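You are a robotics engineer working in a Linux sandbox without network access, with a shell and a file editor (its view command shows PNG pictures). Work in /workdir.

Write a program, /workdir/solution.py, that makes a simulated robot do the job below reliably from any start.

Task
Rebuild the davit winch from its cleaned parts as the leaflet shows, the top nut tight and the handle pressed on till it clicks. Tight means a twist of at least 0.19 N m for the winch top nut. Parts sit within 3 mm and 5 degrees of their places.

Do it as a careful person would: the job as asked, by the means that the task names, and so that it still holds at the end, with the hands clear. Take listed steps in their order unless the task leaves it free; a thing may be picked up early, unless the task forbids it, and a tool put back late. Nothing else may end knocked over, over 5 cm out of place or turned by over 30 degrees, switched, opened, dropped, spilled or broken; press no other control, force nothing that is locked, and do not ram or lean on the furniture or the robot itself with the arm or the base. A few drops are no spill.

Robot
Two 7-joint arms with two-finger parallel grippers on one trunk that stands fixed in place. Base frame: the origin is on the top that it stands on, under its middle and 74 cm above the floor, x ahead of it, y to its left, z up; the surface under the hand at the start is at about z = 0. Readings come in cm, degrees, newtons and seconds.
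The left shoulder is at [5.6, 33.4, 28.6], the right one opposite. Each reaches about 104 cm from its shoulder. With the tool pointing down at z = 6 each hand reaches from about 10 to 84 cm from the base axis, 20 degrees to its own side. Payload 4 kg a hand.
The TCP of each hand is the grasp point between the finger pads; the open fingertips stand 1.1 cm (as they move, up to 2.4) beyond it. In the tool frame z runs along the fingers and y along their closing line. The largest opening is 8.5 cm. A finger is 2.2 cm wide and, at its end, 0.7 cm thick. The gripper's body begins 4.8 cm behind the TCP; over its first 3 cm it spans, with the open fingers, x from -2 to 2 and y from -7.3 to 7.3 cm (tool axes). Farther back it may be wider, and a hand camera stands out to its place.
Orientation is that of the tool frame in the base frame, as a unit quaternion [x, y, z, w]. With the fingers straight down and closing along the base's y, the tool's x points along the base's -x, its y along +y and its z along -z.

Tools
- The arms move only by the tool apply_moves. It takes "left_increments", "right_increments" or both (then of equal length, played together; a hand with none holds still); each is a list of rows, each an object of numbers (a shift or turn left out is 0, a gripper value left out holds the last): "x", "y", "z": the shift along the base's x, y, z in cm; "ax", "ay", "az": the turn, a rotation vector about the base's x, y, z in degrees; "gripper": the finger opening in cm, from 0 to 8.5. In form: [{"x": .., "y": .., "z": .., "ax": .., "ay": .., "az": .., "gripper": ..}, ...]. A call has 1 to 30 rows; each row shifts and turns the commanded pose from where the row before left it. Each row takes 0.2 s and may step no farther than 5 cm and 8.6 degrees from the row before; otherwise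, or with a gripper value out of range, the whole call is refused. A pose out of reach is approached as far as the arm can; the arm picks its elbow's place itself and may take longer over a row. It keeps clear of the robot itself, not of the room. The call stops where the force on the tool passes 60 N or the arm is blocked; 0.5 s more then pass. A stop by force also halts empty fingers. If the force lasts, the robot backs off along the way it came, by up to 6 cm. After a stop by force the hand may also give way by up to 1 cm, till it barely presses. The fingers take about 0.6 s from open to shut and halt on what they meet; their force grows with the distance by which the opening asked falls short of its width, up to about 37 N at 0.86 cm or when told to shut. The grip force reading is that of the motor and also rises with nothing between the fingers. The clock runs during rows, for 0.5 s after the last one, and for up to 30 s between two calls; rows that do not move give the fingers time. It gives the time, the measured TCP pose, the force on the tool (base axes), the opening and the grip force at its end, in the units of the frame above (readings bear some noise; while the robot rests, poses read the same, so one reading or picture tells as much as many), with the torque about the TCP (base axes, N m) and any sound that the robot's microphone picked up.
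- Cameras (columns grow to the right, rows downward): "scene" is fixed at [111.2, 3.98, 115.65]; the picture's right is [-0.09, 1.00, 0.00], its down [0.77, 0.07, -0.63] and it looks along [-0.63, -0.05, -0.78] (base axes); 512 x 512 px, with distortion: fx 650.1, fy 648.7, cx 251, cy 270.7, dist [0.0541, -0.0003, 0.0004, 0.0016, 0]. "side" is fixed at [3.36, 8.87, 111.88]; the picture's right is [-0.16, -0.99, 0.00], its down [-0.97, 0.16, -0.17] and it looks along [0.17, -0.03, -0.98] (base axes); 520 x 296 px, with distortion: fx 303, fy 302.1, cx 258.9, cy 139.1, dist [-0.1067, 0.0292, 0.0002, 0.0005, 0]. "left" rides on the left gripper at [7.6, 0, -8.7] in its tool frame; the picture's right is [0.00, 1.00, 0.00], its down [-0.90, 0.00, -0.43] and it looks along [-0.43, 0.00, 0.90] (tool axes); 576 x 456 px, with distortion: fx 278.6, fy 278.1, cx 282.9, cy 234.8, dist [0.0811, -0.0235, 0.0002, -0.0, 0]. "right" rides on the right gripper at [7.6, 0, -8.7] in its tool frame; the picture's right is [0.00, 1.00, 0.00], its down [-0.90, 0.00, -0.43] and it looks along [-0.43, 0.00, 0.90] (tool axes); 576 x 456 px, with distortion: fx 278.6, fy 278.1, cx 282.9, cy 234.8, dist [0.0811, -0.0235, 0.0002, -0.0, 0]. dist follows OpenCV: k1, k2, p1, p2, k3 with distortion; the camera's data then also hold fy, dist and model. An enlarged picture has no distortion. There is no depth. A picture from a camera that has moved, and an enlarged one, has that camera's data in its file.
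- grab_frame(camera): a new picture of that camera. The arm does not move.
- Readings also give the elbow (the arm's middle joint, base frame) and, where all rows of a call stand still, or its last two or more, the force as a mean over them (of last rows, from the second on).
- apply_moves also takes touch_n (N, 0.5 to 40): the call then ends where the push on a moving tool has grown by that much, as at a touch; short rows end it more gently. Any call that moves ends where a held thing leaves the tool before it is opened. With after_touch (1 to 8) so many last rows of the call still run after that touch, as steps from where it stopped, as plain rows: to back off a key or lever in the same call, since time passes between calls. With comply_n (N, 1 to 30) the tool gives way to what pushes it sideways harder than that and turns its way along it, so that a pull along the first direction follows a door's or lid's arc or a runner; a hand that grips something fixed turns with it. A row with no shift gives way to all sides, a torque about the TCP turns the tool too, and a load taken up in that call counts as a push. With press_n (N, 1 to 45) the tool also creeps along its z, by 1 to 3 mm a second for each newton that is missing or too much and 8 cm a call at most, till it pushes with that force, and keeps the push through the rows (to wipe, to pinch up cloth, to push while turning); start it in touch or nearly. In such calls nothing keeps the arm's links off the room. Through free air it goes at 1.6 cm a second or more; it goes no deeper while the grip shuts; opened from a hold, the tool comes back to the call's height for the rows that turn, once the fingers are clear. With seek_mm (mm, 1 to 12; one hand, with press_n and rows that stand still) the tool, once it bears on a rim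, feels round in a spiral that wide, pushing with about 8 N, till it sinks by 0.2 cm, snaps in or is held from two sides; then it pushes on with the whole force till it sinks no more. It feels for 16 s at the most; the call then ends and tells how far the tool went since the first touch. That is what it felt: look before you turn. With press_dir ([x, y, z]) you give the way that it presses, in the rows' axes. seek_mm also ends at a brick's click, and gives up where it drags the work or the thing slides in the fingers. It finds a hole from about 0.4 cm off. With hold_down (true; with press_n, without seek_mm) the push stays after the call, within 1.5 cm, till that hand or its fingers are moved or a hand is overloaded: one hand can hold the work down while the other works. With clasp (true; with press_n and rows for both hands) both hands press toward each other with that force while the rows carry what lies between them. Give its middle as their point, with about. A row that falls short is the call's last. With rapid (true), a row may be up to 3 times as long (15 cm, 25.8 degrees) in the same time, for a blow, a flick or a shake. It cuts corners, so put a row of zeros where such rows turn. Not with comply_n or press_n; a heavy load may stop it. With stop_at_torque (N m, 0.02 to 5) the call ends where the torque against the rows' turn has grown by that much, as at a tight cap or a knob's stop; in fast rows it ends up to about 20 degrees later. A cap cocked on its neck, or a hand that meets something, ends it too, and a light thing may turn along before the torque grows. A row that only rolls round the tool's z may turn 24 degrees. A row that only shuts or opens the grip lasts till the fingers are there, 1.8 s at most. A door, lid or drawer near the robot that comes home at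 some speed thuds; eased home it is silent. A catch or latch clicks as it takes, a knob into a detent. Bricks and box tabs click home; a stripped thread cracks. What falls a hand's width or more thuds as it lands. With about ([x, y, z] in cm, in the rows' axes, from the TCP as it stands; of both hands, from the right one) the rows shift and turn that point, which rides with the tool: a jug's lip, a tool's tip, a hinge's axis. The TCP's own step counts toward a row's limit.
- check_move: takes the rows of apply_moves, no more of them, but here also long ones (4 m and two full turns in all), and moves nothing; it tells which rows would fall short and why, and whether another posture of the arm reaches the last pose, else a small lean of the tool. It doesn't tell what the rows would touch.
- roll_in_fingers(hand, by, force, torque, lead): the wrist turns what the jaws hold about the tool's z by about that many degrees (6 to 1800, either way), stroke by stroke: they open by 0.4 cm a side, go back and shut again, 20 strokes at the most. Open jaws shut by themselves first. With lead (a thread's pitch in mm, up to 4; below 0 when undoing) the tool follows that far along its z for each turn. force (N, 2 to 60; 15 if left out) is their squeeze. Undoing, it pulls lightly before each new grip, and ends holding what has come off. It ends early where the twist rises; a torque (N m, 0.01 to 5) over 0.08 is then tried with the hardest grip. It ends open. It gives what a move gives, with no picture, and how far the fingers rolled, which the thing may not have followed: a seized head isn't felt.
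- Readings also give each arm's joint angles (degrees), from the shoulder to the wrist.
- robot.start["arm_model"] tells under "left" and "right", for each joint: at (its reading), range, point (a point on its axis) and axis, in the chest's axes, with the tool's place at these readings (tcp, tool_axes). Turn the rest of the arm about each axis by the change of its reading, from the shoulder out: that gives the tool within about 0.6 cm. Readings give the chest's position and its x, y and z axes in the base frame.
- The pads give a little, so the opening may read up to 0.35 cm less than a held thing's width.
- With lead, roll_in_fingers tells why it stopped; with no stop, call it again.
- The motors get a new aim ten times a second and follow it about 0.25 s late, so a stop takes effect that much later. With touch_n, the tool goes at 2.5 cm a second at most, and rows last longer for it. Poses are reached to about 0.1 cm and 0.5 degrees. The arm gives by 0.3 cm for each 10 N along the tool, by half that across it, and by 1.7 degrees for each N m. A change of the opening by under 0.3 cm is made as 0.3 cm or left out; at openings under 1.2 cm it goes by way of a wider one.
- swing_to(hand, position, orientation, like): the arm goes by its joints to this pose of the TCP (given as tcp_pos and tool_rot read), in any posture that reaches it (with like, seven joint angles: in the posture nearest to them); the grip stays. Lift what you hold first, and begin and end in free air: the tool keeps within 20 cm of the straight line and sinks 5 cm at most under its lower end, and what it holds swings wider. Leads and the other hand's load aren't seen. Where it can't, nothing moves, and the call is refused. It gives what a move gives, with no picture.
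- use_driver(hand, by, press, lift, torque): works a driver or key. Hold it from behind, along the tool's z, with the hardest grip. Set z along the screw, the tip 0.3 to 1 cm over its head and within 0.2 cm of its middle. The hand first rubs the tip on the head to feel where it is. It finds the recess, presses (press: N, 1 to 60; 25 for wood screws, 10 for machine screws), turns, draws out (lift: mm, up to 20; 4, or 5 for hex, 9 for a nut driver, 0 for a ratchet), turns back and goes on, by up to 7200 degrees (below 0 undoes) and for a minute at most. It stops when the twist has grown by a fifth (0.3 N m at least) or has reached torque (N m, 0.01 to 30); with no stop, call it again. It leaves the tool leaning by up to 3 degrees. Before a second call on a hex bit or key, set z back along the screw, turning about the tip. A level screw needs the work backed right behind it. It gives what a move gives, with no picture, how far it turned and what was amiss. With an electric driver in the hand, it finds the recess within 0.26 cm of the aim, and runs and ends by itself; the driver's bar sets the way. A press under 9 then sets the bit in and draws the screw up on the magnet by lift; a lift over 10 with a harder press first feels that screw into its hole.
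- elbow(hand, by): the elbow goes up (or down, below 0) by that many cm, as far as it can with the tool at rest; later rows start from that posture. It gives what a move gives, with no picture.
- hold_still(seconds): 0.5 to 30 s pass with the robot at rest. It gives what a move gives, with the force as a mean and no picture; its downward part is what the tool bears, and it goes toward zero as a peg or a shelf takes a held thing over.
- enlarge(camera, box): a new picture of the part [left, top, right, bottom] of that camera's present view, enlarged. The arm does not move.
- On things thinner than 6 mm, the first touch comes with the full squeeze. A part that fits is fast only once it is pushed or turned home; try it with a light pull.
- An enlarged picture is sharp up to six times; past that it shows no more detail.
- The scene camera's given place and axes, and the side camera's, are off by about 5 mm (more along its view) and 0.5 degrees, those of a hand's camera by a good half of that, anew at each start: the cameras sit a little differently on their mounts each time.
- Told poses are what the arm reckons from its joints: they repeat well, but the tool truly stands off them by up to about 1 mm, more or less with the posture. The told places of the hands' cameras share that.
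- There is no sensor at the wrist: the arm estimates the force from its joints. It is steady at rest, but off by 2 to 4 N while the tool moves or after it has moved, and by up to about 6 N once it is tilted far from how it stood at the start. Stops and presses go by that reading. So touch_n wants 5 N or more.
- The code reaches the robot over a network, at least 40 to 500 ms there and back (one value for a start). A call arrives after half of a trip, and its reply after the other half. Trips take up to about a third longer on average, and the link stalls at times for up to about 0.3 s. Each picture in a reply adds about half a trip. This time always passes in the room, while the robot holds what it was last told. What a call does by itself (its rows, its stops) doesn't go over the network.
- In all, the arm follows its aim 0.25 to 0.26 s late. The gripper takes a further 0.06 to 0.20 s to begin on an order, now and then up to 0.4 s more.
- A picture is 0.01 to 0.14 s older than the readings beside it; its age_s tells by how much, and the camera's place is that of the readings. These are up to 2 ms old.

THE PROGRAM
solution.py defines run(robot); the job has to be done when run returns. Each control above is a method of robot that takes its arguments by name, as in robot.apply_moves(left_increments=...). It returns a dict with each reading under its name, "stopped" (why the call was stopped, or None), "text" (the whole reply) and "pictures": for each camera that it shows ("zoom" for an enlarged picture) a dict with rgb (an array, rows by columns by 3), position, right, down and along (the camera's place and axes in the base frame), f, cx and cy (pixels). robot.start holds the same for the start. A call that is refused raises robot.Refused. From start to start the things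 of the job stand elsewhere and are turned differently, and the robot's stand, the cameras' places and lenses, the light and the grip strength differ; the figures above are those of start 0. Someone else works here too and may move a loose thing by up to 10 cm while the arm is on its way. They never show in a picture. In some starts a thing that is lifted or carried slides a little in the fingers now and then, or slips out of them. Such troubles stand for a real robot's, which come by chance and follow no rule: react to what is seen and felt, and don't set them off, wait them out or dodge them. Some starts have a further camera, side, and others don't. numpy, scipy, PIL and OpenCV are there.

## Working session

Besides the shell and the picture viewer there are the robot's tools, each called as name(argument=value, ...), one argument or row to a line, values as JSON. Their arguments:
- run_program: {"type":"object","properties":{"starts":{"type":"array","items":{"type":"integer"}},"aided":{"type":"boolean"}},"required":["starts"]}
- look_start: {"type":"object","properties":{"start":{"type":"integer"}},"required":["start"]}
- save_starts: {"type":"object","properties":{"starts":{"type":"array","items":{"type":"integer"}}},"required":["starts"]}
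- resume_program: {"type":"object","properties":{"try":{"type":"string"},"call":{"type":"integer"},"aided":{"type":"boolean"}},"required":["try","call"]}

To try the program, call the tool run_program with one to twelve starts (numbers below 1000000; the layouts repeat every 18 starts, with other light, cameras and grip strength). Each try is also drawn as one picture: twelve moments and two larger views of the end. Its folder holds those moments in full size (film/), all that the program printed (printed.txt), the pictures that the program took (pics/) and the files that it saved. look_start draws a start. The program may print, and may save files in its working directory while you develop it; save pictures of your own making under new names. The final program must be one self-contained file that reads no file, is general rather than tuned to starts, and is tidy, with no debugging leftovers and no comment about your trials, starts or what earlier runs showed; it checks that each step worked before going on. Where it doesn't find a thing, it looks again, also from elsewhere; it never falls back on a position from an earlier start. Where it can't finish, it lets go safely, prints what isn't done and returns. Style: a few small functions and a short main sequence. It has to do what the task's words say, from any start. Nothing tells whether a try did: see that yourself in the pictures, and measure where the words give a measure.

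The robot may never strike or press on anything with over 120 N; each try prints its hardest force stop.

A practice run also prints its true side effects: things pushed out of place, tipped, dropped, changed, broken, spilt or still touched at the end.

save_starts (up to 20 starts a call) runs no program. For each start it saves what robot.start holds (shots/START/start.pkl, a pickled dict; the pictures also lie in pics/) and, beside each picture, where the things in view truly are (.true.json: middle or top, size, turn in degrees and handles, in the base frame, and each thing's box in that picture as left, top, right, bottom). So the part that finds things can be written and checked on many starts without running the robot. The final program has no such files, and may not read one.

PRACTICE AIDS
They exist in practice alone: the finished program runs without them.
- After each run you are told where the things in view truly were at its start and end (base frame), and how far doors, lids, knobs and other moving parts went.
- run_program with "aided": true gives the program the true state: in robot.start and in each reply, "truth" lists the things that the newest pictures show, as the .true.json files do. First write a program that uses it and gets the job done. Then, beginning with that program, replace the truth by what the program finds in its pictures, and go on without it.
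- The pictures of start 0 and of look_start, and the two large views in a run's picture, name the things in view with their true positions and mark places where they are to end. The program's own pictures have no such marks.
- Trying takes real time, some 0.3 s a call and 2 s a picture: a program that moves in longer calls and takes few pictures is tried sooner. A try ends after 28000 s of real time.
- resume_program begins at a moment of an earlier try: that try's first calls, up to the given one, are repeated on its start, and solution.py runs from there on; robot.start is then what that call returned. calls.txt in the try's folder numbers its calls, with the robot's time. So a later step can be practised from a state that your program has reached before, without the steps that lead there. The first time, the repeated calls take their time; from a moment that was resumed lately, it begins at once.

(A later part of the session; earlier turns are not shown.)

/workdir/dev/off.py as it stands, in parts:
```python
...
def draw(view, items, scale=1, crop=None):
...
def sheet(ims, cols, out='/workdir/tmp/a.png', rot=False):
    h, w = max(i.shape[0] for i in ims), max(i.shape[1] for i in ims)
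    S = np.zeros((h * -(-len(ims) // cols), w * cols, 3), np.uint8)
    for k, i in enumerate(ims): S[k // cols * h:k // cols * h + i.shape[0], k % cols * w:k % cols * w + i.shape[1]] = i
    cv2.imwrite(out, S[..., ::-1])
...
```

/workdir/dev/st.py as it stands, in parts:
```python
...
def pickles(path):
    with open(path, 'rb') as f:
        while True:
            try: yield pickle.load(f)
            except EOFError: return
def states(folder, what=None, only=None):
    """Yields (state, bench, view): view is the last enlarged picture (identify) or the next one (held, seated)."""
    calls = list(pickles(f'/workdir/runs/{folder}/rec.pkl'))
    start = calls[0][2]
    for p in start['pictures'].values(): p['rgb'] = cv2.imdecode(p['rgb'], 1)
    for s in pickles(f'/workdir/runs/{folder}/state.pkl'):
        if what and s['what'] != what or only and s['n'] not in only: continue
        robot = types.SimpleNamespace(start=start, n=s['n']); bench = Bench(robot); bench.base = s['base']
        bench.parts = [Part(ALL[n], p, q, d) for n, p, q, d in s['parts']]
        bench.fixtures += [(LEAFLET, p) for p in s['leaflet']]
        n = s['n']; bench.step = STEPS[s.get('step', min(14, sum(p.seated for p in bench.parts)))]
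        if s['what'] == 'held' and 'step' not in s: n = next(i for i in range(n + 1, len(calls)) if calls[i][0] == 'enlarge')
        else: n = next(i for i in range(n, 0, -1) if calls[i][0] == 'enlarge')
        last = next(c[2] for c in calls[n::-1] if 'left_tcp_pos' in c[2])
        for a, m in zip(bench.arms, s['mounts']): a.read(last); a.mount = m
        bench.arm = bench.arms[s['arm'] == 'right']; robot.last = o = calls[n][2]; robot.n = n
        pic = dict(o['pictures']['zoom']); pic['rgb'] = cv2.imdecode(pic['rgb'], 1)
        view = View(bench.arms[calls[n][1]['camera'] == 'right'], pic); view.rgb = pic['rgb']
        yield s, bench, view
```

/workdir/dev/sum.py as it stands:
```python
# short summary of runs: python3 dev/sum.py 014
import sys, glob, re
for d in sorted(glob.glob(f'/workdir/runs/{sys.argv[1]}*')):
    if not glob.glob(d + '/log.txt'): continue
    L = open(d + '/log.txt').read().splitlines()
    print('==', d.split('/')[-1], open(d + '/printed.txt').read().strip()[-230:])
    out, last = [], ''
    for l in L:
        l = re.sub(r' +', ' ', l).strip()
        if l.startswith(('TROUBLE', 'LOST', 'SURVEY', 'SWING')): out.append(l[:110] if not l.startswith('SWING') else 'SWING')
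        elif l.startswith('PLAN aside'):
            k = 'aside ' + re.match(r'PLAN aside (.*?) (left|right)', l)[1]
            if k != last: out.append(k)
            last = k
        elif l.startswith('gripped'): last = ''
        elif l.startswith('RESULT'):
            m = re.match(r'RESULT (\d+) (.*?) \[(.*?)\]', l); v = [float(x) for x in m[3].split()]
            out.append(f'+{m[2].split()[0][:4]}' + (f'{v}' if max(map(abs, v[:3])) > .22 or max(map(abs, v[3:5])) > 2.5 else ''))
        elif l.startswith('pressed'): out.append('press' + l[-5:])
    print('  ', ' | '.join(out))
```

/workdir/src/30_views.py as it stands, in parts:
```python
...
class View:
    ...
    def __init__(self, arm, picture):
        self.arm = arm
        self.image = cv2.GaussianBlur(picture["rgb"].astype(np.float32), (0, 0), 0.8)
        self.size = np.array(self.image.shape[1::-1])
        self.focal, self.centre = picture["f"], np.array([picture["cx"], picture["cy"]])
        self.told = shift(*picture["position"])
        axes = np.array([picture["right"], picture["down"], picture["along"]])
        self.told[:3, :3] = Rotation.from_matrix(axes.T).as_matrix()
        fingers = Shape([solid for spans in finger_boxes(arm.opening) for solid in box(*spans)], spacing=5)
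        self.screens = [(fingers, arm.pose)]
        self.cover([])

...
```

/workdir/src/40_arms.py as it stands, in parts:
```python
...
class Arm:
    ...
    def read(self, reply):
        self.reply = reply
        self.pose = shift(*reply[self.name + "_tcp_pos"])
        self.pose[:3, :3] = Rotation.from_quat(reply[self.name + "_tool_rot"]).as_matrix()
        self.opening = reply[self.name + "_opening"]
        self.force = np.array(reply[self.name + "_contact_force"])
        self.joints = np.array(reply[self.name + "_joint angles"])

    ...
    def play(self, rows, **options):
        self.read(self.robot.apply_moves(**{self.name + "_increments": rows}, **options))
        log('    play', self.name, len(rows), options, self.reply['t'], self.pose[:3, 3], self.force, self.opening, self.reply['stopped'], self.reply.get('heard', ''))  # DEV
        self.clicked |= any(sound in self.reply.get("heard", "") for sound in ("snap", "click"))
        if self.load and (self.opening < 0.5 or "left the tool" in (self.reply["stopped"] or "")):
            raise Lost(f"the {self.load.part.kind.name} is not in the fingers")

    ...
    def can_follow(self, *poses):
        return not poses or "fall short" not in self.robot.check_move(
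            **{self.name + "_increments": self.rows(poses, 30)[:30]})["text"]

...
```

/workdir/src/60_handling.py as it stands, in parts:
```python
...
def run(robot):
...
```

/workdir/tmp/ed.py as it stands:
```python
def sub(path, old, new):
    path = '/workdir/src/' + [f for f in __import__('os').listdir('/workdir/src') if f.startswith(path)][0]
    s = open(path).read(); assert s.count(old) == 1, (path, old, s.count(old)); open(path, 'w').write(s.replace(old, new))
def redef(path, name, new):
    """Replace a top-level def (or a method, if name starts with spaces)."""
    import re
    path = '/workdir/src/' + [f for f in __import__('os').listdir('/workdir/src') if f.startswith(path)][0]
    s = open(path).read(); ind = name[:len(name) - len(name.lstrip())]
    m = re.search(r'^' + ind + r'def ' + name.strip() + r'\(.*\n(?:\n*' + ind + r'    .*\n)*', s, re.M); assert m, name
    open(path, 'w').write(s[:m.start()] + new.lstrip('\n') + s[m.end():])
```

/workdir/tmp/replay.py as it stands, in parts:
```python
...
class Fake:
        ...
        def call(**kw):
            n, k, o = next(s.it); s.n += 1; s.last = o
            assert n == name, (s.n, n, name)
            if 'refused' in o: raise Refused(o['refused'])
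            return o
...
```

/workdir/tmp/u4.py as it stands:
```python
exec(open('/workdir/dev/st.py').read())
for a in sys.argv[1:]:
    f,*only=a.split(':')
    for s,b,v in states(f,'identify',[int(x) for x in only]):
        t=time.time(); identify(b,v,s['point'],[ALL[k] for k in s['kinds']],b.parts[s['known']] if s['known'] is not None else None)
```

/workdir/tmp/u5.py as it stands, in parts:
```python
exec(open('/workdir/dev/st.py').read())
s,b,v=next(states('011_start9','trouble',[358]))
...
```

run_program(
  starts=[22,28,29,32,30,27],
  aided=true,
)

```text
start 22: the program ran to its end; ended at 2261 s after 807 calls; force stops 0; side effects: none; picture: runs/014_start22/film.png
truly, at the start (base frame, cm): large winch gear middle [25.6, 15.4, 1.9], turned -90.0 degrees; small winch gear middle [16.7, 33.0, 0.7], turned 23.0 degrees; small winch gear middle [25.9, 40.0, 2.2], turned 163.0 degrees; small winch gear middle [31.4, 25.9, 1.9], turned 14.0 degrees; gear carrier middle [44.1, 17.9, 2.2], turned -78.0 degrees; winch pawl middle [49.4, 9.7, 1.9], turned 21.0 degrees; winch pawl middle [20.2, 26.6, 1.9], turned 47.0 degrees; winch pawl middle [15.7, 38.0, 0.5], turned -68.0 degrees; roller bearing middle [47.7, 29.6, 2.5], turned -55.0 degrees; bearing spacer middle [32.8, 35.4, 2.0], turned 9.0 degrees; roller bearing middle [41.6, 39.4, 2.7], turned -149.0 degrees; winch drum middle [44.8, -12.1, 6.4], turned 176.0 degrees; winch top plate middle [45.6, -30.6, 2.3], turned -90.0 degrees; winch top nut middle [35.6, -25.1, 1.8], turned 119.0 degrees; winch handle middle [25.6, -21.1, 4.9], turned -90.0 degrees; winch leaflet middle [63.8, -9.4, 13.3], turned -89.0 degrees
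truly, at the end (base frame, cm): large winch gear middle [35.6, 1.4, 3.9], turned -148.0 degrees; small winch gear middle [34.0, 4.2, 3.9], turned -26.0 degrees; small winch gear middle [33.9, -1.4, 3.9], turned 124.0 degrees; small winch gear middle [38.9, 1.4, 3.9], turned 49.0 degrees; gear carrier middle [35.6, 1.4, 5.6], turned -90.0 degrees; winch pawl middle [37.3, 4.3, 5.8], turned 151.0 degrees; winch pawl middle [32.3, 1.5, 5.8], turned -89.0 degrees; winch pawl middle [28.3, 26.4, 1.9], turned -154.0 degrees; roller bearing middle [47.7, 29.6, 2.5], turned -55.0 degrees; bearing spacer middle [32.8, 35.4, 2.0], turned 9.0 degrees; roller bearing middle [41.6, 39.4, 2.7], turned -149.0 degrees; winch drum middle [44.8, -12.1, 6.4], turned 176.0 degrees; winch top plate middle [45.6, -30.6, 2.3], turned -90.0 degrees; winch top nut middle [35.6, -25.1, 1.8], turned 119.0 degrees; winch handle middle [25.6, -21.1, 4.9], turned -90.0 degrees; watermaker pressure knob middle [59.8, -71.0, 39.0], turned to 0.0 degrees (shut 0.0, open 180.0)
truly, parts that move: watermaker pressure knob turns from 0 (shut) to 180 (open) degrees: 0 at the start, 0 to 0 on the way, 0 at the end
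Stopped: the pawl could not be fitted. Not fitted: pawl, bearing, spacer, bearing, drum, top plate, top nut, handle.

start 28: the program ran to its end; ended at 1247 s after 499 calls; force stops 0; side effects: none; picture: runs/014_start28/film.png
truly, at the start (base frame, cm): large winch gear middle [30.8, 36.5, 1.9], turned 112.0 degrees; small winch gear middle [16.4, 40.0, 0.7], turned 154.0 degrees; small winch gear middle [30.0, 43.8, 1.9], turned 23.0 degrees; small winch gear middle [16.2, 8.7, 0.7], turned 39.0 degrees; gear carrier middle [44.1, 22.9, 2.2], turned -78.0 degrees; winch pawl middle [33.7, 21.2, 1.9], turned -20.0 degrees; winch pawl middle [19.5, 39.2, 2.2], turned -147.0 degrees; winch pawl middle [16.7, 19.0, 0.7], turned -125.0 degrees; roller bearing middle [41.0, 36.3, 2.5], turned 141.0 degrees; bearing spacer middle [38.6, 40.4, 2.0], turned -90.0 degrees; roller bearing middle [46.9, 39.1, 2.5], turned 86.0 degrees; winch drum middle [43.1, -12.6, 6.4], turned -90.0 degrees; winch top plate middle [45.6, -25.6, 2.3], turned -90.0 degrees; winch top nut middle [55.0, -27.2, 0.6], turned -4.0 degrees; winch handle middle [25.6, -16.1, 4.9], turned -90.0 degrees; winch pedestal middle [35.6, 6.4, 9.1], turned -90.0 degrees
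truly, at the end (base frame, cm): large winch gear middle [35.6, 6.4, 3.9], turned 96.0 degrees; small winch gear middle [33.9, 3.6, 3.9], turned 33.0 degrees; small winch gear middle [38.8, 6.4, 3.9], turned -41.0 degrees; small winch gear middle [34.0, 9.3, 3.9], turned 153.0 degrees; gear carrier middle [35.5, 6.4, 5.6], turned -90.0 degrees; winch pawl middle [37.3, 9.2, 5.8], turned 150.0 degrees; winch pawl middle [32.3, 6.5, 5.8], turned -89.0 degrees; winch pawl middle [27.7, 22.5, 1.9], turned -126.0 degrees; roller bearing middle [41.0, 36.3, 2.5], turned 141.0 degrees; bearing spacer middle [38.6, 40.4, 2.0], turned -90.0 degrees; roller bearing middle [46.9, 39.1, 2.5], turned 86.0 degrees; winch drum middle [43.1, -12.6, 6.4], turned -90.0 degrees; winch top plate middle [45.6, -25.6, 2.3], turned -90.0 degrees; winch top nut middle [55.0, -27.2, 0.6], turned -4.0 degrees; winch handle middle [25.6, -16.1, 4.9], turned -90.0 degrees
Stopped: the pawl could not be fitted. Not fitted: pawl, bearing, spacer, bearing, drum, top plate, top nut, handle.

start 29: the program ran to its end; ended at 4088 s after 1078 calls; force stops 0; side effects: none; picture: runs/014_start29/film.png
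truly, at the start (base frame, cm): large winch gear middle [25.0, 9.0, 1.9], turned -90.0 degrees; small winch gear middle [47.0, 28.9, 2.4], turned 55.0 degrees; small winch gear middle [28.0, 31.9, 1.9], turned 72.0 degrees; small winch gear middle [23.7, 28.9, 2.4], turned 102.0 degrees; gear carrier middle [43.5, 11.5, 2.2], turned -78.0 degrees; winch pawl middle [33.1, 9.8, 1.9], turned -20.0 degrees; winch pawl middle [27.5, 28.1, 1.9], turned -162.0 degrees; winch pawl middle [33.0, 23.3, 1.9], turned 30.0 degrees; roller bearing middle [42.3, 29.4, 2.5], turned -141.0 degrees; bearing spacer middle [54.6, 26.6, 0.8], turned 56.0 degrees; roller bearing middle [33.1, 32.4, 2.5], turned 101.0 degrees; winch drum middle [42.5, -24.0, 6.4], turned -90.0 degrees; winch top plate middle [45.0, -37.0, 2.3], turned -90.0 degrees; winch top nut middle [55.3, -30.8, 0.6], turned 51.0 degrees; winch handle middle [25.0, -27.5, 4.9], turned -90.0 degrees; winch pedestal middle [35.0, -5.0, 9.1], turned -90.0 degrees
truly, at the end (base frame, cm): large winch gear middle [35.1, -5.0, 3.9], turned -135.0 degrees; small winch gear middle [33.4, -7.8, 3.9], turned -169.0 degrees; small winch gear middle [38.2, -5.0, 3.9], turned -177.0 degrees; small winch gear middle [33.3, -2.2, 3.9], turned -33.0 degrees; gear carrier middle [34.9, -5.0, 5.6], turned -90.0 degrees; winch pawl middle [31.6, -4.9, 5.8], turned -90.0 degrees; winch pawl middle [36.7, -2.2, 5.8], turned 150.0 degrees; roller bearing middle [35.0, -5.0, 7.8], turned -128.0 degrees; bearing spacer middle [35.0, -5.0, 9.9], turned 6.0 degrees; roller bearing middle [35.0, -5.0, 12.0], turned 96.0 degrees; winch drum middle [35.1, -4.9, 8.4], turned -89.0 degrees; winch top plate middle [35.0, -5.0, 13.9], turned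 -90.0 degrees; winch top nut middle [35.0, -5.0, 14.7], turned -32.0 degrees; winch handle middle [35.0, -12.5, 19.3], turned -90.0 degrees
Stopped: the handle could not be fitted. Not fitted: handle.

start 32: the program ran to its end; ended at 3058 s after 799 calls; force stops 1, the hardest at 77 N; side effects: none; picture: runs/014_start32/film.png
truly, at the start (base frame, cm): large winch gear middle [16.3, 34.1, 0.7], turned 20.0 degrees; small winch gear middle [29.9, 36.1, 1.9], turned 125.0 degrees; small winch gear middle [23.7, 30.6, 1.9], turned -87.0 degrees; small winch gear middle [15.6, 5.1, 0.7], turned -133.0 degrees; gear carrier middle [44.3, 17.2, 2.2], turned -113.0 degrees; winch pawl middle [45.4, 8.5, 1.9], turned -146.0 degrees; winch pawl middle [16.3, 20.5, 0.7], turned -31.0 degrees; winch pawl middle [23.5, 23.1, 1.9], turned 159.0 degrees; roller bearing middle [46.0, 27.0, 2.5], turned -90.0 degrees; bearing spacer middle [39.9, 36.7, 2.0], turned -54.0 degrees; roller bearing middle [45.8, 33.5, 2.5], turned -4.0 degrees; winch drum middle [44.4, -19.0, 6.4], turned -90.0 degrees; winch top plate middle [45.6, -32.0, 2.5], turned -90.0 degrees; winch top nut middle [34.9, -33.6, 1.8], turned -86.0 degrees; winch handle middle [15.8, -5.5, 1.3], turned 91.0 degrees; winch pedestal middle [37.0, 0.0, 9.1], turned -90.0 degrees
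truly, at the end (base frame, cm): large winch gear middle [37.0, 0.0, 3.9], turned 38.0 degrees; small winch gear middle [35.4, 2.8, 3.9], turned 40.0 degrees; small winch gear middle [40.2, 0.0, 3.9], turned -86.0 degrees; small winch gear middle [35.4, -2.8, 3.9], turned -169.0 degrees; gear carrier middle [37.0, 0.0, 5.6], turned -90.0 degrees; winch pawl middle [33.7, 0.2, 5.8], turned -90.0 degrees; winch pawl middle [38.7, 2.9, 5.8], turned 153.0 degrees; roller bearing middle [37.0, 0.0, 7.8], turned -90.0 degrees; bearing spacer middle [37.0, 0.0, 9.9], turned -53.0 degrees; roller bearing middle [37.0, 0.0, 12.0], turned -9.0 degrees; winch drum middle [37.0, 0.1, 8.4], turned -90.0 degrees; winch top plate middle [37.1, 0.0, 13.9], turned -90.0 degrees; winch top nut middle [37.0, 0.0, 14.7], turned -138.0 degrees; winch handle middle [38.1, -7.4, 19.3], turned -82.0 degrees; watermaker pressure knob middle [59.8, -71.0, 39.0], turned to 0.0 degrees (shut 0.0, open 180.0)
truly, parts that move: watermaker pressure knob turns from 0 (shut) to 180 (open) degrees: 0 at the start, 0 to 0 on the way, 0 at the end
Stopped: the handle could not be fitted. Not fitted: handle.

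start 30: the simulator could not run this start; take another

start 27: the program ran to its end; ended at 1805 s after 768 calls; force stops 0; side effects: none; picture: runs/014_start27/film.png
truly, at the start (base frame, cm): large winch gear middle [15.9, 18.7, 0.7], turned -124.0 degrees; small winch gear middle [25.3, 39.4, 1.9], turned 89.0 degrees; small winch gear middle [16.3, 31.8, 0.7], turned -92.0 degrees; small winch gear middle [29.9, 36.8, 1.9], turned -166.0 degrees; gear carrier middle [44.1, 22.9, 2.2], turned -78.0 degrees; winch pawl middle [33.7, 21.2, 1.9], turned -20.0 degrees; winch pawl middle [24.1, 43.7, 1.9], turned -36.0 degrees; winch pawl middle [17.0, 25.1, 0.7], turned 69.0 degrees; roller bearing middle [45.6, 33.4, 2.5], turned -90.0 degrees; bearing spacer middle [35.1, 43.0, 2.0], turned 14.0 degrees; roller bearing middle [47.6, 43.8, 2.5], turned 57.0 degrees; winch drum middle [43.1, -12.6, 6.4], turned -90.0 degrees; winch top plate middle [45.6, -25.6, 2.3], turned -90.0 degrees; winch top nut middle [37.6, -25.6, 1.8], turned 159.0 degrees; winch handle middle [25.6, -16.1, 4.9], turned -90.0 degrees; winch leaflet middle [63.3, 8.7, 13.3], turned -89.0 degrees
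truly, at the end (base frame, cm): large winch gear middle [35.6, 6.4, 3.9], turned 168.0 degrees; small winch gear middle [38.9, 6.4, 3.9], turned 94.0 degrees; small winch gear middle [34.0, 3.6, 3.9], turned 146.0 degrees; small winch gear middle [34.0, 9.2, 3.9], turned 108.0 degrees; gear carrier middle [35.6, 6.4, 5.6], turned -90.0 degrees; winch pawl middle [37.3, 9.2, 5.8], turned 152.0 degrees; winch pawl middle [32.3, 6.4, 5.8], turned -89.0 degrees; winch pawl middle [37.2, 3.5, 5.8], turned 30.0 degrees; roller bearing middle [35.6, 6.4, 7.8], turned -90.0 degrees; bearing spacer middle [35.5, 6.4, 9.9], turned -14.0 degrees; roller bearing middle [35.6, 6.4, 12.0], turned 52.0 degrees; winch drum middle [35.6, 6.3, 8.4], turned -58.0 degrees; winch top plate middle [45.7, -25.6, 2.3], turned -91.0 degrees; winch top nut middle [37.6, -25.6, 1.8], turned 159.0 degrees; winch handle middle [25.6, -16.1, 4.9], turned -90.0 degrees
Stopped: the top plate could not be fitted. Not fitted: top plate, top nut, handle.
```

```bash
cd /workdir
sed -i "s|^    L = open|    if not glob.glob(d + '/log.txt'): continue\n    L = open|" dev/sum.py; python3 dev/sum.py 014 | sed 's/TROUBLE/T/g; s/ call / @/g; s/the //g' | cut -c1-1500
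```

```text
== 014_start22 Stopped: pawl could not be fitted. Not fitted: pawl, bearing, spacer, bearing, drum, top plate, top nut, handle.
   SURVEY 13 lacks ['small gear', 'pawl', 'bearing', 'drum'] @72 | +larg | +smal | aside spacer | T spacer is not where it should be @203 | aside small gear | +smal | +smal | +carr | T pawl is not in fingers @366 | aside pawl | LOST pawl is not in fingers @398 [33.16 15.43 22.03] | T pawl is not where it should be @403 | +pawl | aside pawl | T pawl is not where it should be @439 | T pawl is not where it should be @449 | aside pawl | SWING | T arm does not get there @505 | +pawl[-0.19, 0.04, 0.12, 3.42, 5.27, 0.8] | T pawl does not sit right @529 | +pawl | aside pawl | aside pawl | T pawl is not seen in fingers @604 | T pawl is not seen in fingers @627 | T pawl is not seen in fingers @648 | T pawl is not in fingers @665 | T pawl is not seen in fingers @691 | T pawl is not seen in fingers @714 | T pawl is not seen in fingers @735 | T pawl is not seen in fingers @757 | T pawl is not seen in fingers @778 | T pawl is not seen in fingers @799
== 014_start27 Stopped: top plate could not be fitted. Not fitted: top plate, top nut, handle.
   SURVEY 16 lacks [] @80 | +larg | +smal | +smal | SWING | +smal | +carr | +pawl | aside pawl | SWING | T arm does not get there @233 | +pawl | aside pawl | SWING | T arm cannot swing there @274 | T pawl is not in fingers @281 | T pawl is not in fingers @307 | aside pawl | T pawl is not in fingers @325 | T pawl is not seen in fingers @370 | +pawl | +bear | +spac | +bear | T drum is not seen in fingers @511 | +drum | SWING | T arm cannot swing there @556 | SWING | T arm cannot swing there @574 | SWING | T arm cannot swing there @593 | SWING | T arm cannot swing there @611 | SWING | T arm cannot swing there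 @629 | SWING | T arm cannot swing there @647 | SWING | T arm cannot swing there @665 | SWING | T arm cannot swing there @683 | SWING | T arm cannot swing there @702 | SWING | T arm cannot swing there @723 | SWING | T arm cannot swing there @743 | SWING | T arm cannot swing there @761
== 014_start28 Stopped: pawl could not be fitted. Not fitted: pawl, bearing, spacer, bearing, drum, top plate, top nut, handle.
   SURVEY 15 lacks ['large gear', 'pawl'] @81 | +larg | +smal | SWING | T arm cannot swing there @160 | SWING | T arm does not get there @173 | +smal | +smal | +carr | +pawl | +pawl | aside pawl | SWING | T arm does not get there @356 | T pawl is not seen in fingers @371 | SWING | T arm does not get there @384 | T pawl is not seen in fingers @401 | SWING | T arm does not get there @414 | T pawl is not seen in fingers @429 | SWING | T arm does not get there @442 | T pawl is not seen in fingers @457 | SWING | T arm does not get there @470 | T pawl is not seen in fingers @484 | SWING | T arm does not get there @497
== 014_start29 Stopped: handle could not be fitted. Not fitted: handle.
   SURVEY 16 lacks ['small gear'] @76 | +larg | +smal | aside small gear | +smal | aside small gear | SWING | SWING | T arm does not get there @310 | +smal | +carr | T pawl is not seen in fingers @388 | +pawl | +pawl | T pawl is not seen in fingers @456 | T pawl is not seen in fingers @479 | T pawl is not seen in fingers @502 | T pawl is not seen in fingers @524 | aside pawl | +pawl | +bear | +spac | +bear | +drum | +top | +top | T handle is not where it should be @730 | T no handle is within reach @756 | T no handle is within reach @787 | T no handle is within reach @818 | aside handle | T handle is not where it should be @853 | T no handle is within reach @886 | aside bearing | T no handle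 is within reach @921 | T no handle is within reach @953 | T no handle is within reach @984 | T no handle is within reach @1015 | T no handle is within reach @1046 | T no handle is within reach @1077
== 014_start30 
   
== 014_start32 Stopped: handle could not be fitted. Not fitted: handle.
   SURVEY 15 lacks [] @72 | +larg | +smal | +smal | +smal | +carr | +pawl | T pawl is not in fingers @213 | aside pawl | +pawl | aside pawl | +pawl | +bear | +spac | +bear | +drum | +top | +top | aside handle | SWING | T arm does not get there @451 | aside handle | T handle is not where it should be @496 | aside handle | T handle is not where it should be @527 | T no handle is within reach @559 | T no handle is within reach @590 | T no handle is within reach @621 | T no handle is within reach @652 | T handle is not where it should be @691 | SWING | T arm cannot swing there @727 | SWING | T arm met something on its way @761 | SWING | T arm cannot swing there @798
```

```bash
cd /workdir && cat > tmp/u6.py <<'E'
# pictures of held / identify states with the expected pose drawn: run:call ...
exec(open('/workdir/dev/st.py').read())
ims=[]
for a in sys.argv[1:]:
    f,*only=a.split(':')
    for s,b,v in states(f,None,[int(x) for x in only]):
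        if s['what']=='trouble': continue
        i=s.get('index',s.get('known')); items=[(b.parts[i].kind.shape,b.parts[i].pose)] if i is not None else []
        im=draw(v,items); cv2.putText(im,f"{f[4:]} {s['n']} {s['what']}",(3,14),0,.5,(255,255,0),1); ims.append(im)
sheet(ims,3)
E
f() { grep -v '^    play' runs/014_start$1/log.txt | sed 's/  */ /g' | grep -E -B$3 -A$4 -m1 "$2" | cut -c1-200; echo; }; f 22 'call 604' 5 0; f 28 'call 371' 5 0; f 29 'call 388' 4 0; f 27 'call 511' 4 0;  f 27 'call 370' 4 0; OMP_NUM_THREADS=1 python3 tmp/u6.py 014_start22:604 014_start28:371 014_start29:388:730 014_start27:511:370
```

```text
 gripped 2.44 2.45
PLAN direct pawl right 5.39 [27.99 26.97 1.91] tilt 0 w 2.45 yaw 119 -60 [37.31 -1.77 7.7 ] call 587 t 1800.60
 found 592 pawl 0.74 [28.06 26.89 1.9 ] lean 0 yaw -148 true pawl off [-0.04 -0.01 0. ] tilt 0 yaw -148.0 | pawl:2.1/0.40 pawl:5.8/0.74 pawl:5.8/0.74 lean 4.35
 gripped 2.44 2.45
 held 604 pawl 0.12 [ 0.05 -0.04 0.02 -1.02 -0.55 -0.32] true pawl off [ 0.01 -0.07 0.07] tilt 1 yaw 30.0
TROUBLE the pawl is not seen in the fingers call 604

TROUBLE the arm does not get there call 356
PLAN direct pawl right 5.21 [27.77 22.58 1.92] tilt 0 w 2.45 yaw 146 -60 [37.25 3.27 7.7 ] call 357 t 978.40
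 found 361 pawl 0.81 [27.76 22.51 1.9 ] lean 0 yaw -125 true pawl off [-0.04 0.01 0. ] tilt 0 yaw -125.0 | pawl:1.9/0.37 pawl:6.5/0.81 pawl:6.5/0.81 lean 4.63
 gripped 2.44 2.45
 held 371 pawl 0.13 [ 0.01 -0.09 0.01 -0.08 -0.28 -1.09] true pawl off [-0.07 -0.08 0.08] tilt 0 yaw 29.0
TROUBLE the pawl is not seen in the fingers call 371

PLAN direct pawl left 3.30 [33.08 23.33 1.9 ] tilt 38 w 2.45 yaw -61 60 [37.04 -1.67 7.87] call 371 t 1125.10
 found 375 pawl 0.85 [33.11 23.3 1.9 ] lean 0 yaw 29 true pawl off [ 0.11 -0. 0. ] tilt 0 yaw 30.0 | pawl:3.2/0.53 pawl:6.8/0.85 pawl:6.8/0.85 lean 4.86
 gripped 2.43 2.45
 held 388 pawl 0.16 [ 0.11 0.05 0.01 1.34 -0.27 -2.39] true pawl off [ 0.22 0.33 -0.04] tilt 2 yaw 150.0
TROUBLE the pawl is not seen in the fingers call 388

PLAN direct drum left 1.08 [ 43.05 -12.57 6.39] tilt 0 w 5.80 yaw -1 0 [35.62 6.45 13.89] call 496 t 1301.70
 found 501 drum 0.59 [ 43.19 -12.51 6.39] lean 0 yaw -8 true drum off [ 0.09 0.09 -0.01] tilt 0 yaw -90.0 | drum:-6.5/0.07 drum:22.4/0.59 drum:22.7/0.59 lean 14.55
 gripped 5.72 5.80
 held 511 drum 0.25 [-0.14 0.03 -0.07 0.41 0.28 1.15] true drum off [-0.03 0.03 0.49] tilt 0 yaw -79.0
TROUBLE the drum is not seen in the fingers call 511

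PLAN direct pawl right 5.16 [29.87 28.85 1.9 ] tilt 0 w 2.45 yaw 3 -60 [37.36 3.29 7.7 ] call 357 t 1018.60
 found 361 pawl 0.70 [29.84 28.79 1.9 ] lean 0 yaw 94 true pawl off [-0.06 -0.01 -0. ] tilt 180 yaw 93.0 | pawl:1.4/0.34 pawl:5.4/0.70 pawl:5.4/0.70 lean 4.31
 gripped 2.43 2.45
 held 370 pawl 0.08 [-0.13 -0.04 -0.02 0.78 -0.27 -1.76] true pawl off [-0.2 0.01 0.05] tilt 180 yaw 29.0
TROUBLE the pawl is not seen in the fingers call 370
```

View /workdir/tmp/a.png

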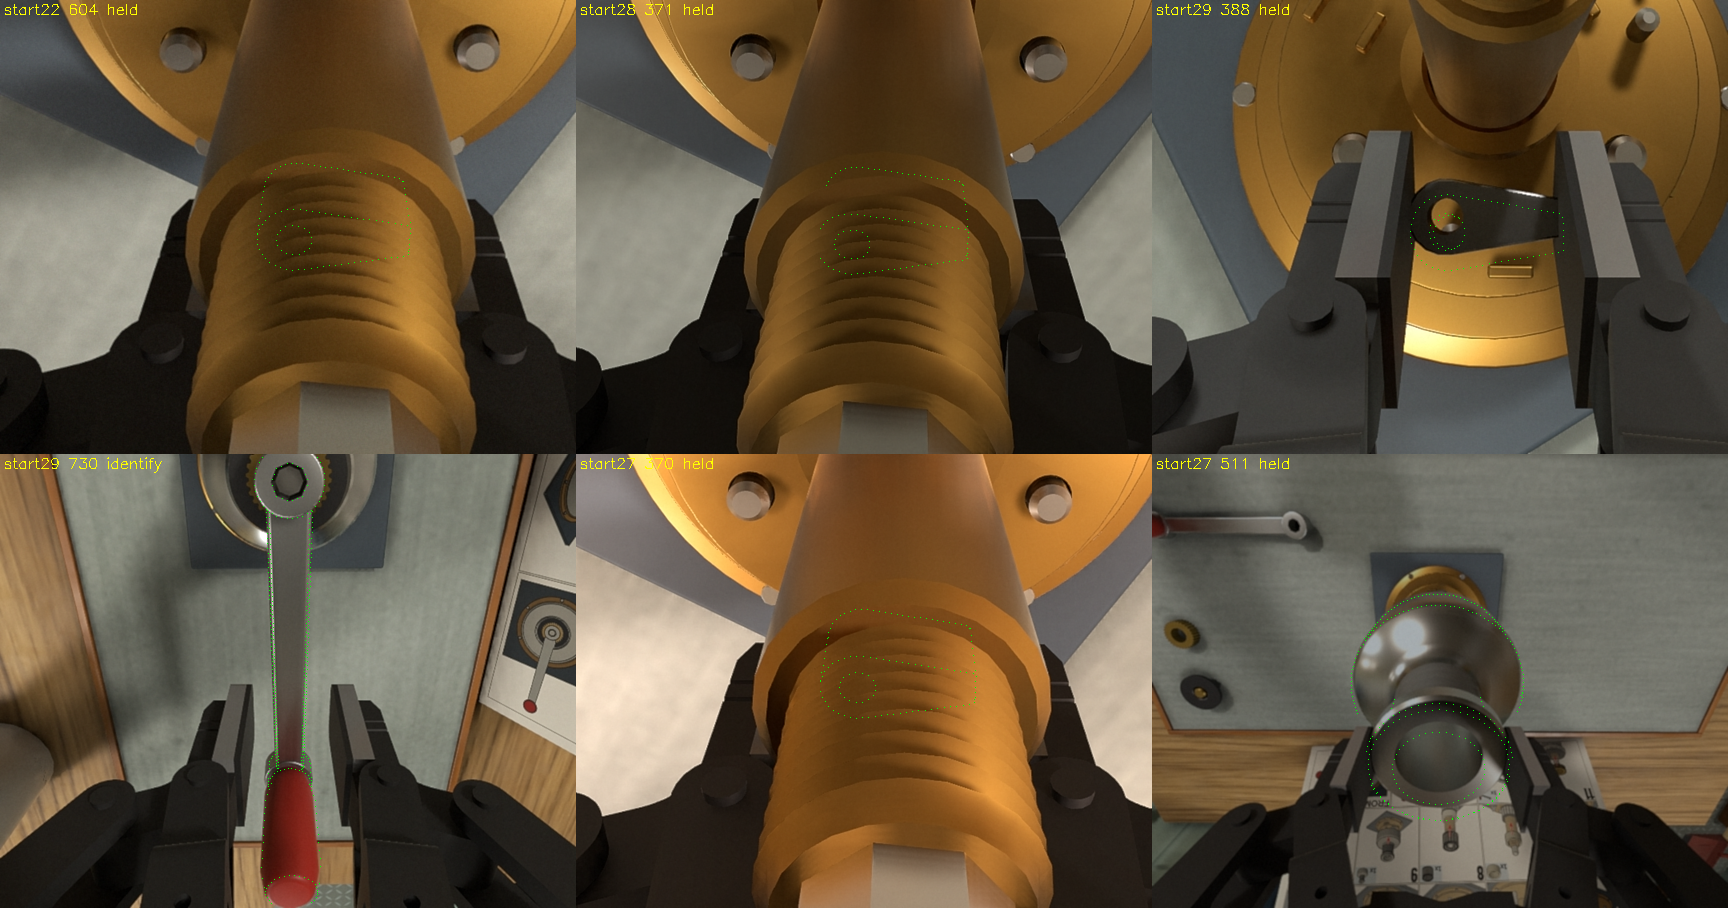

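```bash
cd /workdir && cat > tmp/u7.py <<'E'
# the calls before a trouble: run call count
exec(open('/workdir/dev/st.py').read())
for a in sys.argv[1:]:
    f,n,k=a.split(':'); C=list(pickles(f'/workdir/runs/{f}/rec.pkl')); print('==',a)
    for i in range(int(n)-int(k),int(n)+1):
        name,kw,o=C[i]; side=kw.get('hand') or kw.get('camera') or next((x[:-11] for x in kw if x.endswith('_increments')),'')
        rows=kw.get(side+'_increments',[]); tot=np.array([[r.get(c,0) for c in ('x','y','z','ax','ay','az')] for r in rows]).sum(0) if rows else ''
        if name=='check_move': print(i,name,tot.round(0),o['text'][:330].replace('\n',' '))
        elif 'refused' in o: print(i,name,np.round(kw.get('position',0)),np.round(kw.get('like',0)),o['refused'][:300])
        elif name!='enlarge' and side: print(i,name[:5],side[0],len(rows),tot.round(0) if rows else np.round(kw.get('like',0)),np.round(o[side+'_tcp_pos'],1),np.round(o[side+'_joint angles']).astype(int),o[side+'_opening'],(o['stopped'] or '')[:110],[str(v)[:200] for k,v in o.items() if 'short' in k+str(v)[:300] and k not in('text','pictures','truth')],o.get('heard',''))
E
grep -E -B2 'call (556|574)' runs/014_start27/log.txt | grep -v play | cut -c1-200 | tail -5;  OMP_NUM_THREADS=1 python3 tmp/u7.py 014_start27:556:3 014_start27:233:5 014_start27:274:2 014_start28:160:3 014_start28:173:5 014_start28:384:5 014_start29:310:5 2>&1 | sed 's/  */ /g; s/\. / /g'
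```

```text
SWING right [35.61  6.55 20.16] [175.4 -51.9  91.2  96.   52.2  85.1 -89.6] [ 53.09  30.24  -0.    85.83  -0.17  64.04 -53.12]
TROUBLE the arm cannot swing there call 556
--
SWING right [35.65  6.47 20.09] [175.2 -50.7  92.7  96.3  51.1  83.7 -77.8] [ 53.14  30.2   -0.    86.03   0.1   63.82 -38.14]
TROUBLE the arm cannot swing there call 574
== 014_start27:556:3
553 apply r 4 [ 0 0 16 0 0 0.] [ 45.5 -25.6 22 ] [147 -26 123 104 25 64 -33] 5.21 [] 
554 apply r 10 [-10 32 -2 0 1 -0.] [38.7 -3 22 ] [175 -52 91 96 52 85 -90] 5.21 ['row 7 (row 7: joint 1 at its end (1 is at the shoulder); short by 1.6 cm and 0.0 degrees)'] 
555 apply r 2 [0 0 6 0 0 0.] [38.7 -3 28 ] [175 -48 88 89 48 92 -86] 5.21 [] 
556 swing_to [36 7 28.] [ 53 30 -0 86 -0 64 -53.] it found no way there; nothing moved
== 014_start27:233:5
229 apply l 22 [ -4 40 28 34 -18 88.] [34.1 50.1 42 ] [-148 -11 -99 82 -11 96 78] 3.25 [] 
230 apply r 26 [-10 93 -32 14 -14 30.] [24.3 36.8 23.3] [ 85 49 20 48 -10 66 -14] 4.24 ['row 22 (row 22: the arm would meet the other arm; short by 2.2 cm and 1.0 degrees)'] 
231 apply r 2 [0 0 5 0 0 0.] [24.3 36.7 28.1] [ 84 48 19 41 -10 74 -14] 4.24 [] 
232 swing r 0 [ 80 63 -0 42 8 56 -23.] [23.6 42.9 28 ] [ 79 67 -15 1 21 93 -18] 4.24 [] 
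233 apply r 4 [ 0 0 -18 -0 0 0.] [23.6 42.9 25.1] [ 77 62 -19 19 25 81 -23] 4.24 ['row 1 (row 1: the arm would meet the other arm; short by 1.5 cm and 0.0 degrees)'] 
== 014_start27:274:2
272 apply r 11 [-15 19 -5 0 39 -0.] [17.9 23.7 22 ] [ 52 59 -75 63 59 94 -112] 3.25 ['row 8 (row 8: the arm would meet the other arm; short by 2.0 cm and 3.0 degrees)'] 
273 apply r 2 [0 0 6 0 0 0.] [17.8 23.6 28 ] [ 55 55 -76 55 57 100 -108] 3.25 [] 
274 swing_to [17 25 28.] [ 80 49 -0 71 0 60 -80.] it found no way there; nothing moved
== 014_start28:160:3
157 apply l 2 [0 3 0 0 0 0.] [34 50.1 42 ] [-38 2 -7 84 0 94 61] 3.44 [] 
158 apply r 29 [-19 59 -34 -21 -56 -51.] [18.3 9.3 22.1] [ 115 37 29 90 22 74 -120] 8.51 ["row 23 (row 23: the arm would meet the robot's body; short by 0.7 cm and 4.0 degrees)"] 
159 apply r 2 [0 0 6 0 0 0.] [18.3 9.3 28 ] [ 115 32 29 85 23 82 -116] 8.51 [] 
160 swing_to [15 9 28.] [ 117 61 17 85 32 77 -144.] it found no way there; nothing moved
== 014_start28:173:5
168 apply r 3 [ 0 0 2 0 -0 -0.] [14.8 9.3 4.8] [ 101 59 -8 89 47 78 -157] 2.44 [] 
169 apply r 4 [ 0 0 17 0 0 0.] [14.8 9.2 22 ] [ 99 42 -10 86 44 93 -144] 2.44 [] 
170 apply r 9 [ 18 1 -13 0 -0 -21.] [32.9 10.3 14.8] [ 81 56 -2 70 43 90 -138] 2.44 ['row 8 (row 8: the arm would meet the other arm; short by 1.3 cm and 0.0 degrees)'] 
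171 apply r 3 [ 0 0 13 0 0 0.] [32.8 10.3 28.1] [ 80 46 -3 63 44 102 -128] 2.44 [] 
172 swing r 0 [ 82 61 -0 71 41 85 -141.] [32.8 10.2 28 ] [ 82 46 2 63 42 101 -126] 2.44 [] 
173 apply r 5 [ -0 0 -19 -0 0 0.] [32.8 10.2 15 ] [ 83 55 2 71 40 89 -136] 2.44 ['row 4 (row 4: the arm would meet the other arm; short by 2.0 cm and 0.0 degrees)'] 
== 014_start28:384:5
379 apply r 8 [ 0 0 -12 -15 -21 0.] [27.5 22.7 10.2] [ 87 59 16 56 10 78 -116] 3.26 [] 
380 check_move [-0 0 -6 0 -0 0.] right hand would fall short: row 1 (row 1: the arm would meet the other arm; short by 2.6 cm and 0.0 degrees; no clear posture reaches the last pose from here; it does with the tool turned by [11.0, -8.0, 7.0] degrees about the base axes)
381 apply r 4 [ 0 0 18 0 0 0.] [27.5 22.7 27.9] [ 86 52 17 37 11 101 -108] 3.26 [] 
382 swing r 0 [ 81 58 -0 56 24 79 -123.] [27.4 22.8 28 ] [ 86 52 17 36 11 102 -108] 3.26 [] 
383 apply r 4 [ -0 -0 -18 -0 -0 0.] [27.4 22.7 10.1] [ 88 58 17 57 10 76 -116] 3.26 [] 
384 check_move [ 0 0 -6 -0 0 -0.] right hand would fall short: row 1 (row 1: the arm would meet the other arm; short by 3.1 cm and 0.0 degrees; no clear posture reaches the last pose from here; it does with the tool turned by [11.0, -8.0, 7.0] degrees about the base axes)
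== 014_start29:310:5
305 apply l 3 [-0 0 2 0 -0 0.] [26 15.3 5.8] [ 101 60 30 112 16 59 -148] 2.43 [] 
306 apply l 4 [ 0 0 16 0 0 0.] [26 15.4 22 ] [ 105 38 36 112 23 79 -141] 2.43 [] 
307 apply l 10 [ 6 -24 -13 -0 0 -19.] [32.4 -9 21.4] [ 98 55 30 71 28 89 -123] 2.43 ['row 8 (row 8: the arm would meet the other arm; short by 3.8 cm and 0.0 degrees)'] 
308 apply l 2 [0 0 7 0 0 0.] [32.4 -9 28 ] [ 99 50 32 67 30 94 -118] 2.43 [] 
309 swing l 0 [ 84 64 -0 72 45 90 -145.] [32.3 -8.8 28 ] [ 87 48 6 67 44 102 -128] 2.43 [] 
310 apply l 5 [ 0 -0 -19 -0 -0 -0.] [32.3 -8.8 20.8] [ 87 53 6 71 42 95 -134] 2.43 ['row 2 (row 2: the arm would meet the other arm; short by 0.4 cm and 0.0 degrees)'] 
```

```bash
cd /workdir && f() { sed 's/  */ /g' runs/014_start$1/log.txt | grep -E -B$3 -m1 "$2" | grep -E 'PLAN|found|gripped|left the|TROUBLE|LOST' | cut -c1-$4 | sed 's/stopped in row//; s/the commanded.*//'; echo; }; f 22 'call 366' 9 150; f 22 'call 665' 8 150; f 27 'TROUBLE.*call 281' 8 150;  f 27 'TROUBLE.*call 307' 8 150; f 27 'TROUBLE.*call 325' 8 150; f 32 'TROUBLE.*call 213' 8 150; sed 's/  */ /g' runs/014_start22/log.txt | sed '/SURVEY/q' | grep -E 'found|reject' | cut -d'|' -f1 | cut -c1-130
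```

```text
PLAN direct pawl left 4.85 [49.18 9.81 1.9 ] tilt 38 w 2.45 yaw -70 60 [37.59 4.74 7.87] call 357 t 1116.30
 found 363 pawl 0.80 [49.34 9.74 1.9 ] lean 0 yaw 22 true pawl off [-0.06 0.04 -0. ] tilt 0 yaw 21.0 | pawl:2.9/0.50 pawl:5.7/0.74 pawl:6.3/0.80 lean 
TROUBLE the pawl is not in the fingers call 366

 found 659 pawl 0.74 [28.08 26.67 1.9 ] lean 0 yaw -148 true pawl off [-0.02 -0.03 -0. ] tilt 0 yaw -148.0 | pawl:2.1/0.39 pawl:5.8/0.74 pawl:5.8/0.74
 gripped 2.44 2.45
 play right 4 {} 1961.30 [27.91 26.91 22.06] [ 0.5 -1.4 0.6] 0.00  4 (right hand): the held thing left the tool; 
TROUBLE the pawl is not in the fingers call 665

TROUBLE the arm cannot swing there call 274
PLAN aside pawl right 2.66 [16.99 25.11 0.7 ] tilt 10 w 2.39 yaw 180 180 [27.65 24.49 4.33] call 274 t 797.40
 found 278 pawl 0.82 [16.98 25.06 0.7 ] lean 0 yaw 68 true pawl off [-0.02 -0.04 0. ] tilt 0 yaw 69.0 | pawl:2.1/0.41 pawl:5.8/0.82 pawl:5.8/0.82 lean
TROUBLE the pawl is not in the fingers call 281

 gripped 1.20 1.17
 play right 3 {} 898.70 [27.52 24.96 11.17] [-0.7 0.3 -0.4] 0.00  3 (right hand): the held thing left the tool; 
TROUBLE the pawl is not in the fingers call 307

 found 322 pawl 0.57 [28.81 26.64 1.78] lean 98 yaw -21 true pawl off [-0.09 -0.06 0.08] tilt 90 yaw 111.0 | pawlL:0.4/0.27 pawlL:0.5/0.29 pawlL:2.4/0
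TROUBLE the pawl is not in the fingers call 325

 found 207 pawl 0.81 [16.36 20.47 0.7 ] lean 0 yaw -31 true pawl off [ 0.06 -0.03 0. ] tilt 0 yaw -31.0 | pawl:2.9/0.45 pawl:6.8/0.80 pawl:6.9/0.81 le
TROUBLE the pawl is not in the fingers call 213

 reject 28 drum 0.11 [43.47 21.87 6.43] lean 0 yaw 0 true carrier off [-0.63 3.97 4.23] tilt 0 yaw -78.0 
 reject 29 handle 0.32 [33.97 57.37 1.29] lean 90 yaw -3 true small gear off [ 8.07 17.37 -0.91] tilt 14 yaw 163.0 
 found 30 carrier 0.68 [43.98 17.85 2.13] lean 0 yaw 12 true carrier off [-0.12 -0.05 -0.07] tilt 0 yaw -78.0 
 reject 31 top plate 0.12 [47.11 28.95 2.31] lean 27 yaw -6 true bearing off [-0.59 -0.65 -0.19] tilt 0 yaw -55.0 
 found 32 spacer 0.63 [32.74 35.4 2. ] lean 0 yaw 0 true spacer off [-0.06 -0. -0. ] tilt 0 yaw 9.0 
 found 33 bearing 0.70 [47.61 29.54 2.5 ] lean 0 yaw -3 true bearing off [-0.09 -0.06 -0. ] tilt 0 yaw -55.0 
 reject 34 spacer 0.30 [41.91 39.46 2.87] lean 90 yaw 122 true bearing off [0.31 0.06 0.17] tilt 9 yaw -149.0 
 found 35 small gear 0.58 [31.3 25.9 1.9] lean 0 yaw -1 true small gear off [-0.1 0. -0. ] tilt 0 yaw 14.0 
 reject 36 bearing 0.32 [37.77 53.92 1.98] lean 78 yaw -74 true bearing off [-3.83 14.52 -0.72] tilt 9 yaw -149.0 
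 reject 37 pawl 0.00 [21.36 50.49 0.48] lean 90 yaw -120 true small gear off [-4.54 10.49 -1.72] tilt 14 yaw 163.0 
 reject 38 pawl 0.36 [35.31 52.83 0.48] lean 90 yaw 0 true bearing off [-6.29 13.43 -2.22] tilt 9 yaw -149.0 
 found 39 large gear 0.62 [25.47 15.42 1.9 ] lean 0 yaw 1 true large gear off [-0.13 0.02 0. ] tilt 0 yaw -90.0 
 reject 43 handle 0.31 [15.83 49.23 1.3 ] lean 90 yaw 178 true pawl off [ 0.13 11.23 0.8 ] tilt 90 yaw -68.0 
 found 44 small gear 0.57 [16.63 32.98 0.7 ] lean 0 yaw 8 true small gear off [-0.07 -0.02 0. ] tilt 0 yaw 23.0 
 found 45 spacer 0.52 [16.45 37.32 1.83] lean 73 yaw -78 true pawl off [ 0.75 -0.68 1.33] tilt 90 yaw -68.0 
 reject 46 pawl 0.25 [ 4.51 53.21 0.56] lean 97 yaw -131 true pawl off [-11.19 15.21 0.06] tilt 90 yaw -68.0 
 reject 47 pawl 0.21 [25.86 38.79 1.9 ] lean 0 yaw 21 true small gear off [-0.04 -1.21 -0.3 ] tilt 14 yaw 163.0 
 reject 48 pawl 0.23 [ 4.6 53.19 0.6 ] lean 96 yaw -145 true pawl off [-11.1 15.19 0.1 ] tilt 90 yaw -68.0 
 found 49 pawl 0.45 [15.18 30.71 0.66] lean 92 yaw -72 true small gear off [-1.52 -2.29 -0.04] tilt 0 yaw 23.0 
 reject 50 pawl 0.22 [ 8.63 50.36 0.48] lean 90 yaw 0 true pawl off [-7.07 12.36 -0.02] tilt 90 yaw -68.0 
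 reject 51 pawl 0.17 [12.02 51.68 0.48] lean 90 yaw 81 true pawl off [-3.68 13.68 -0.02] tilt 90 yaw -68.0 
 found 55 drum 0.50 [ 44.72 -12.13 6.41] lean 0 yaw 0 true drum off [-0.08 -0.03 0.01] tilt 0 yaw 176.0 
 found 56 handle 0.61 [ 25.39 -21.04 4.88] lean 0 yaw -90 true handle off [-0.21 0.06 -0.02] tilt 0 yaw -90.0 
 found 57 pawl 0.66 [49.37 9.65 1.9 ] lean 0 yaw 20 true pawl off [-0.03 -0.05 -0. ] tilt 0 yaw 21.0 
 found 65 top plate 0.84 [ 45.46 -30.51 2.3 ] lean 0 yaw 0 true top plate off [-0.14 0.09 -0. ] tilt 0 yaw -90.0 
 found 66 top nut 0.66 [ 35.42 -25.07 1.8 ] lean 0 yaw 3 true top nut off [-0.18 0.03 0. ] tilt 0 yaw 119.0 
 reject 67 pawl 0.24 [ 28.58 -40.87 0.48] lean 90 yaw -1 true top nut off [ -7.02 -15.77 -1.32] tilt 0 yaw 119.0 
 reject 68 pawl 0.21 [ 50.43 -40.67 0.66] lean 80 yaw 34 true top plate off [ 4.83 -10.07 -1.64] tilt 0 yaw -90.0 
 reject 69 pawl 0.23 [ 37.51 -40.75 0.83] lean 99 yaw -18 true top plate off [ -8.09 -10.15 -1.47] tilt 0 yaw -90.0 
```

```bash
cd /workdir && python3 - <<'E'
import cv2,numpy as np
ims=[cv2.imread(f'shots/{s}/pics/'+[f for f in sorted(__import__('os').listdir(f'shots/{s}/pics')) if f.endswith('scene.png')][0]) for s in (4,5,14)]
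cv2.imwrite('tmp/a.png',np.hstack(ims))
E
```

```text
(no output)
```

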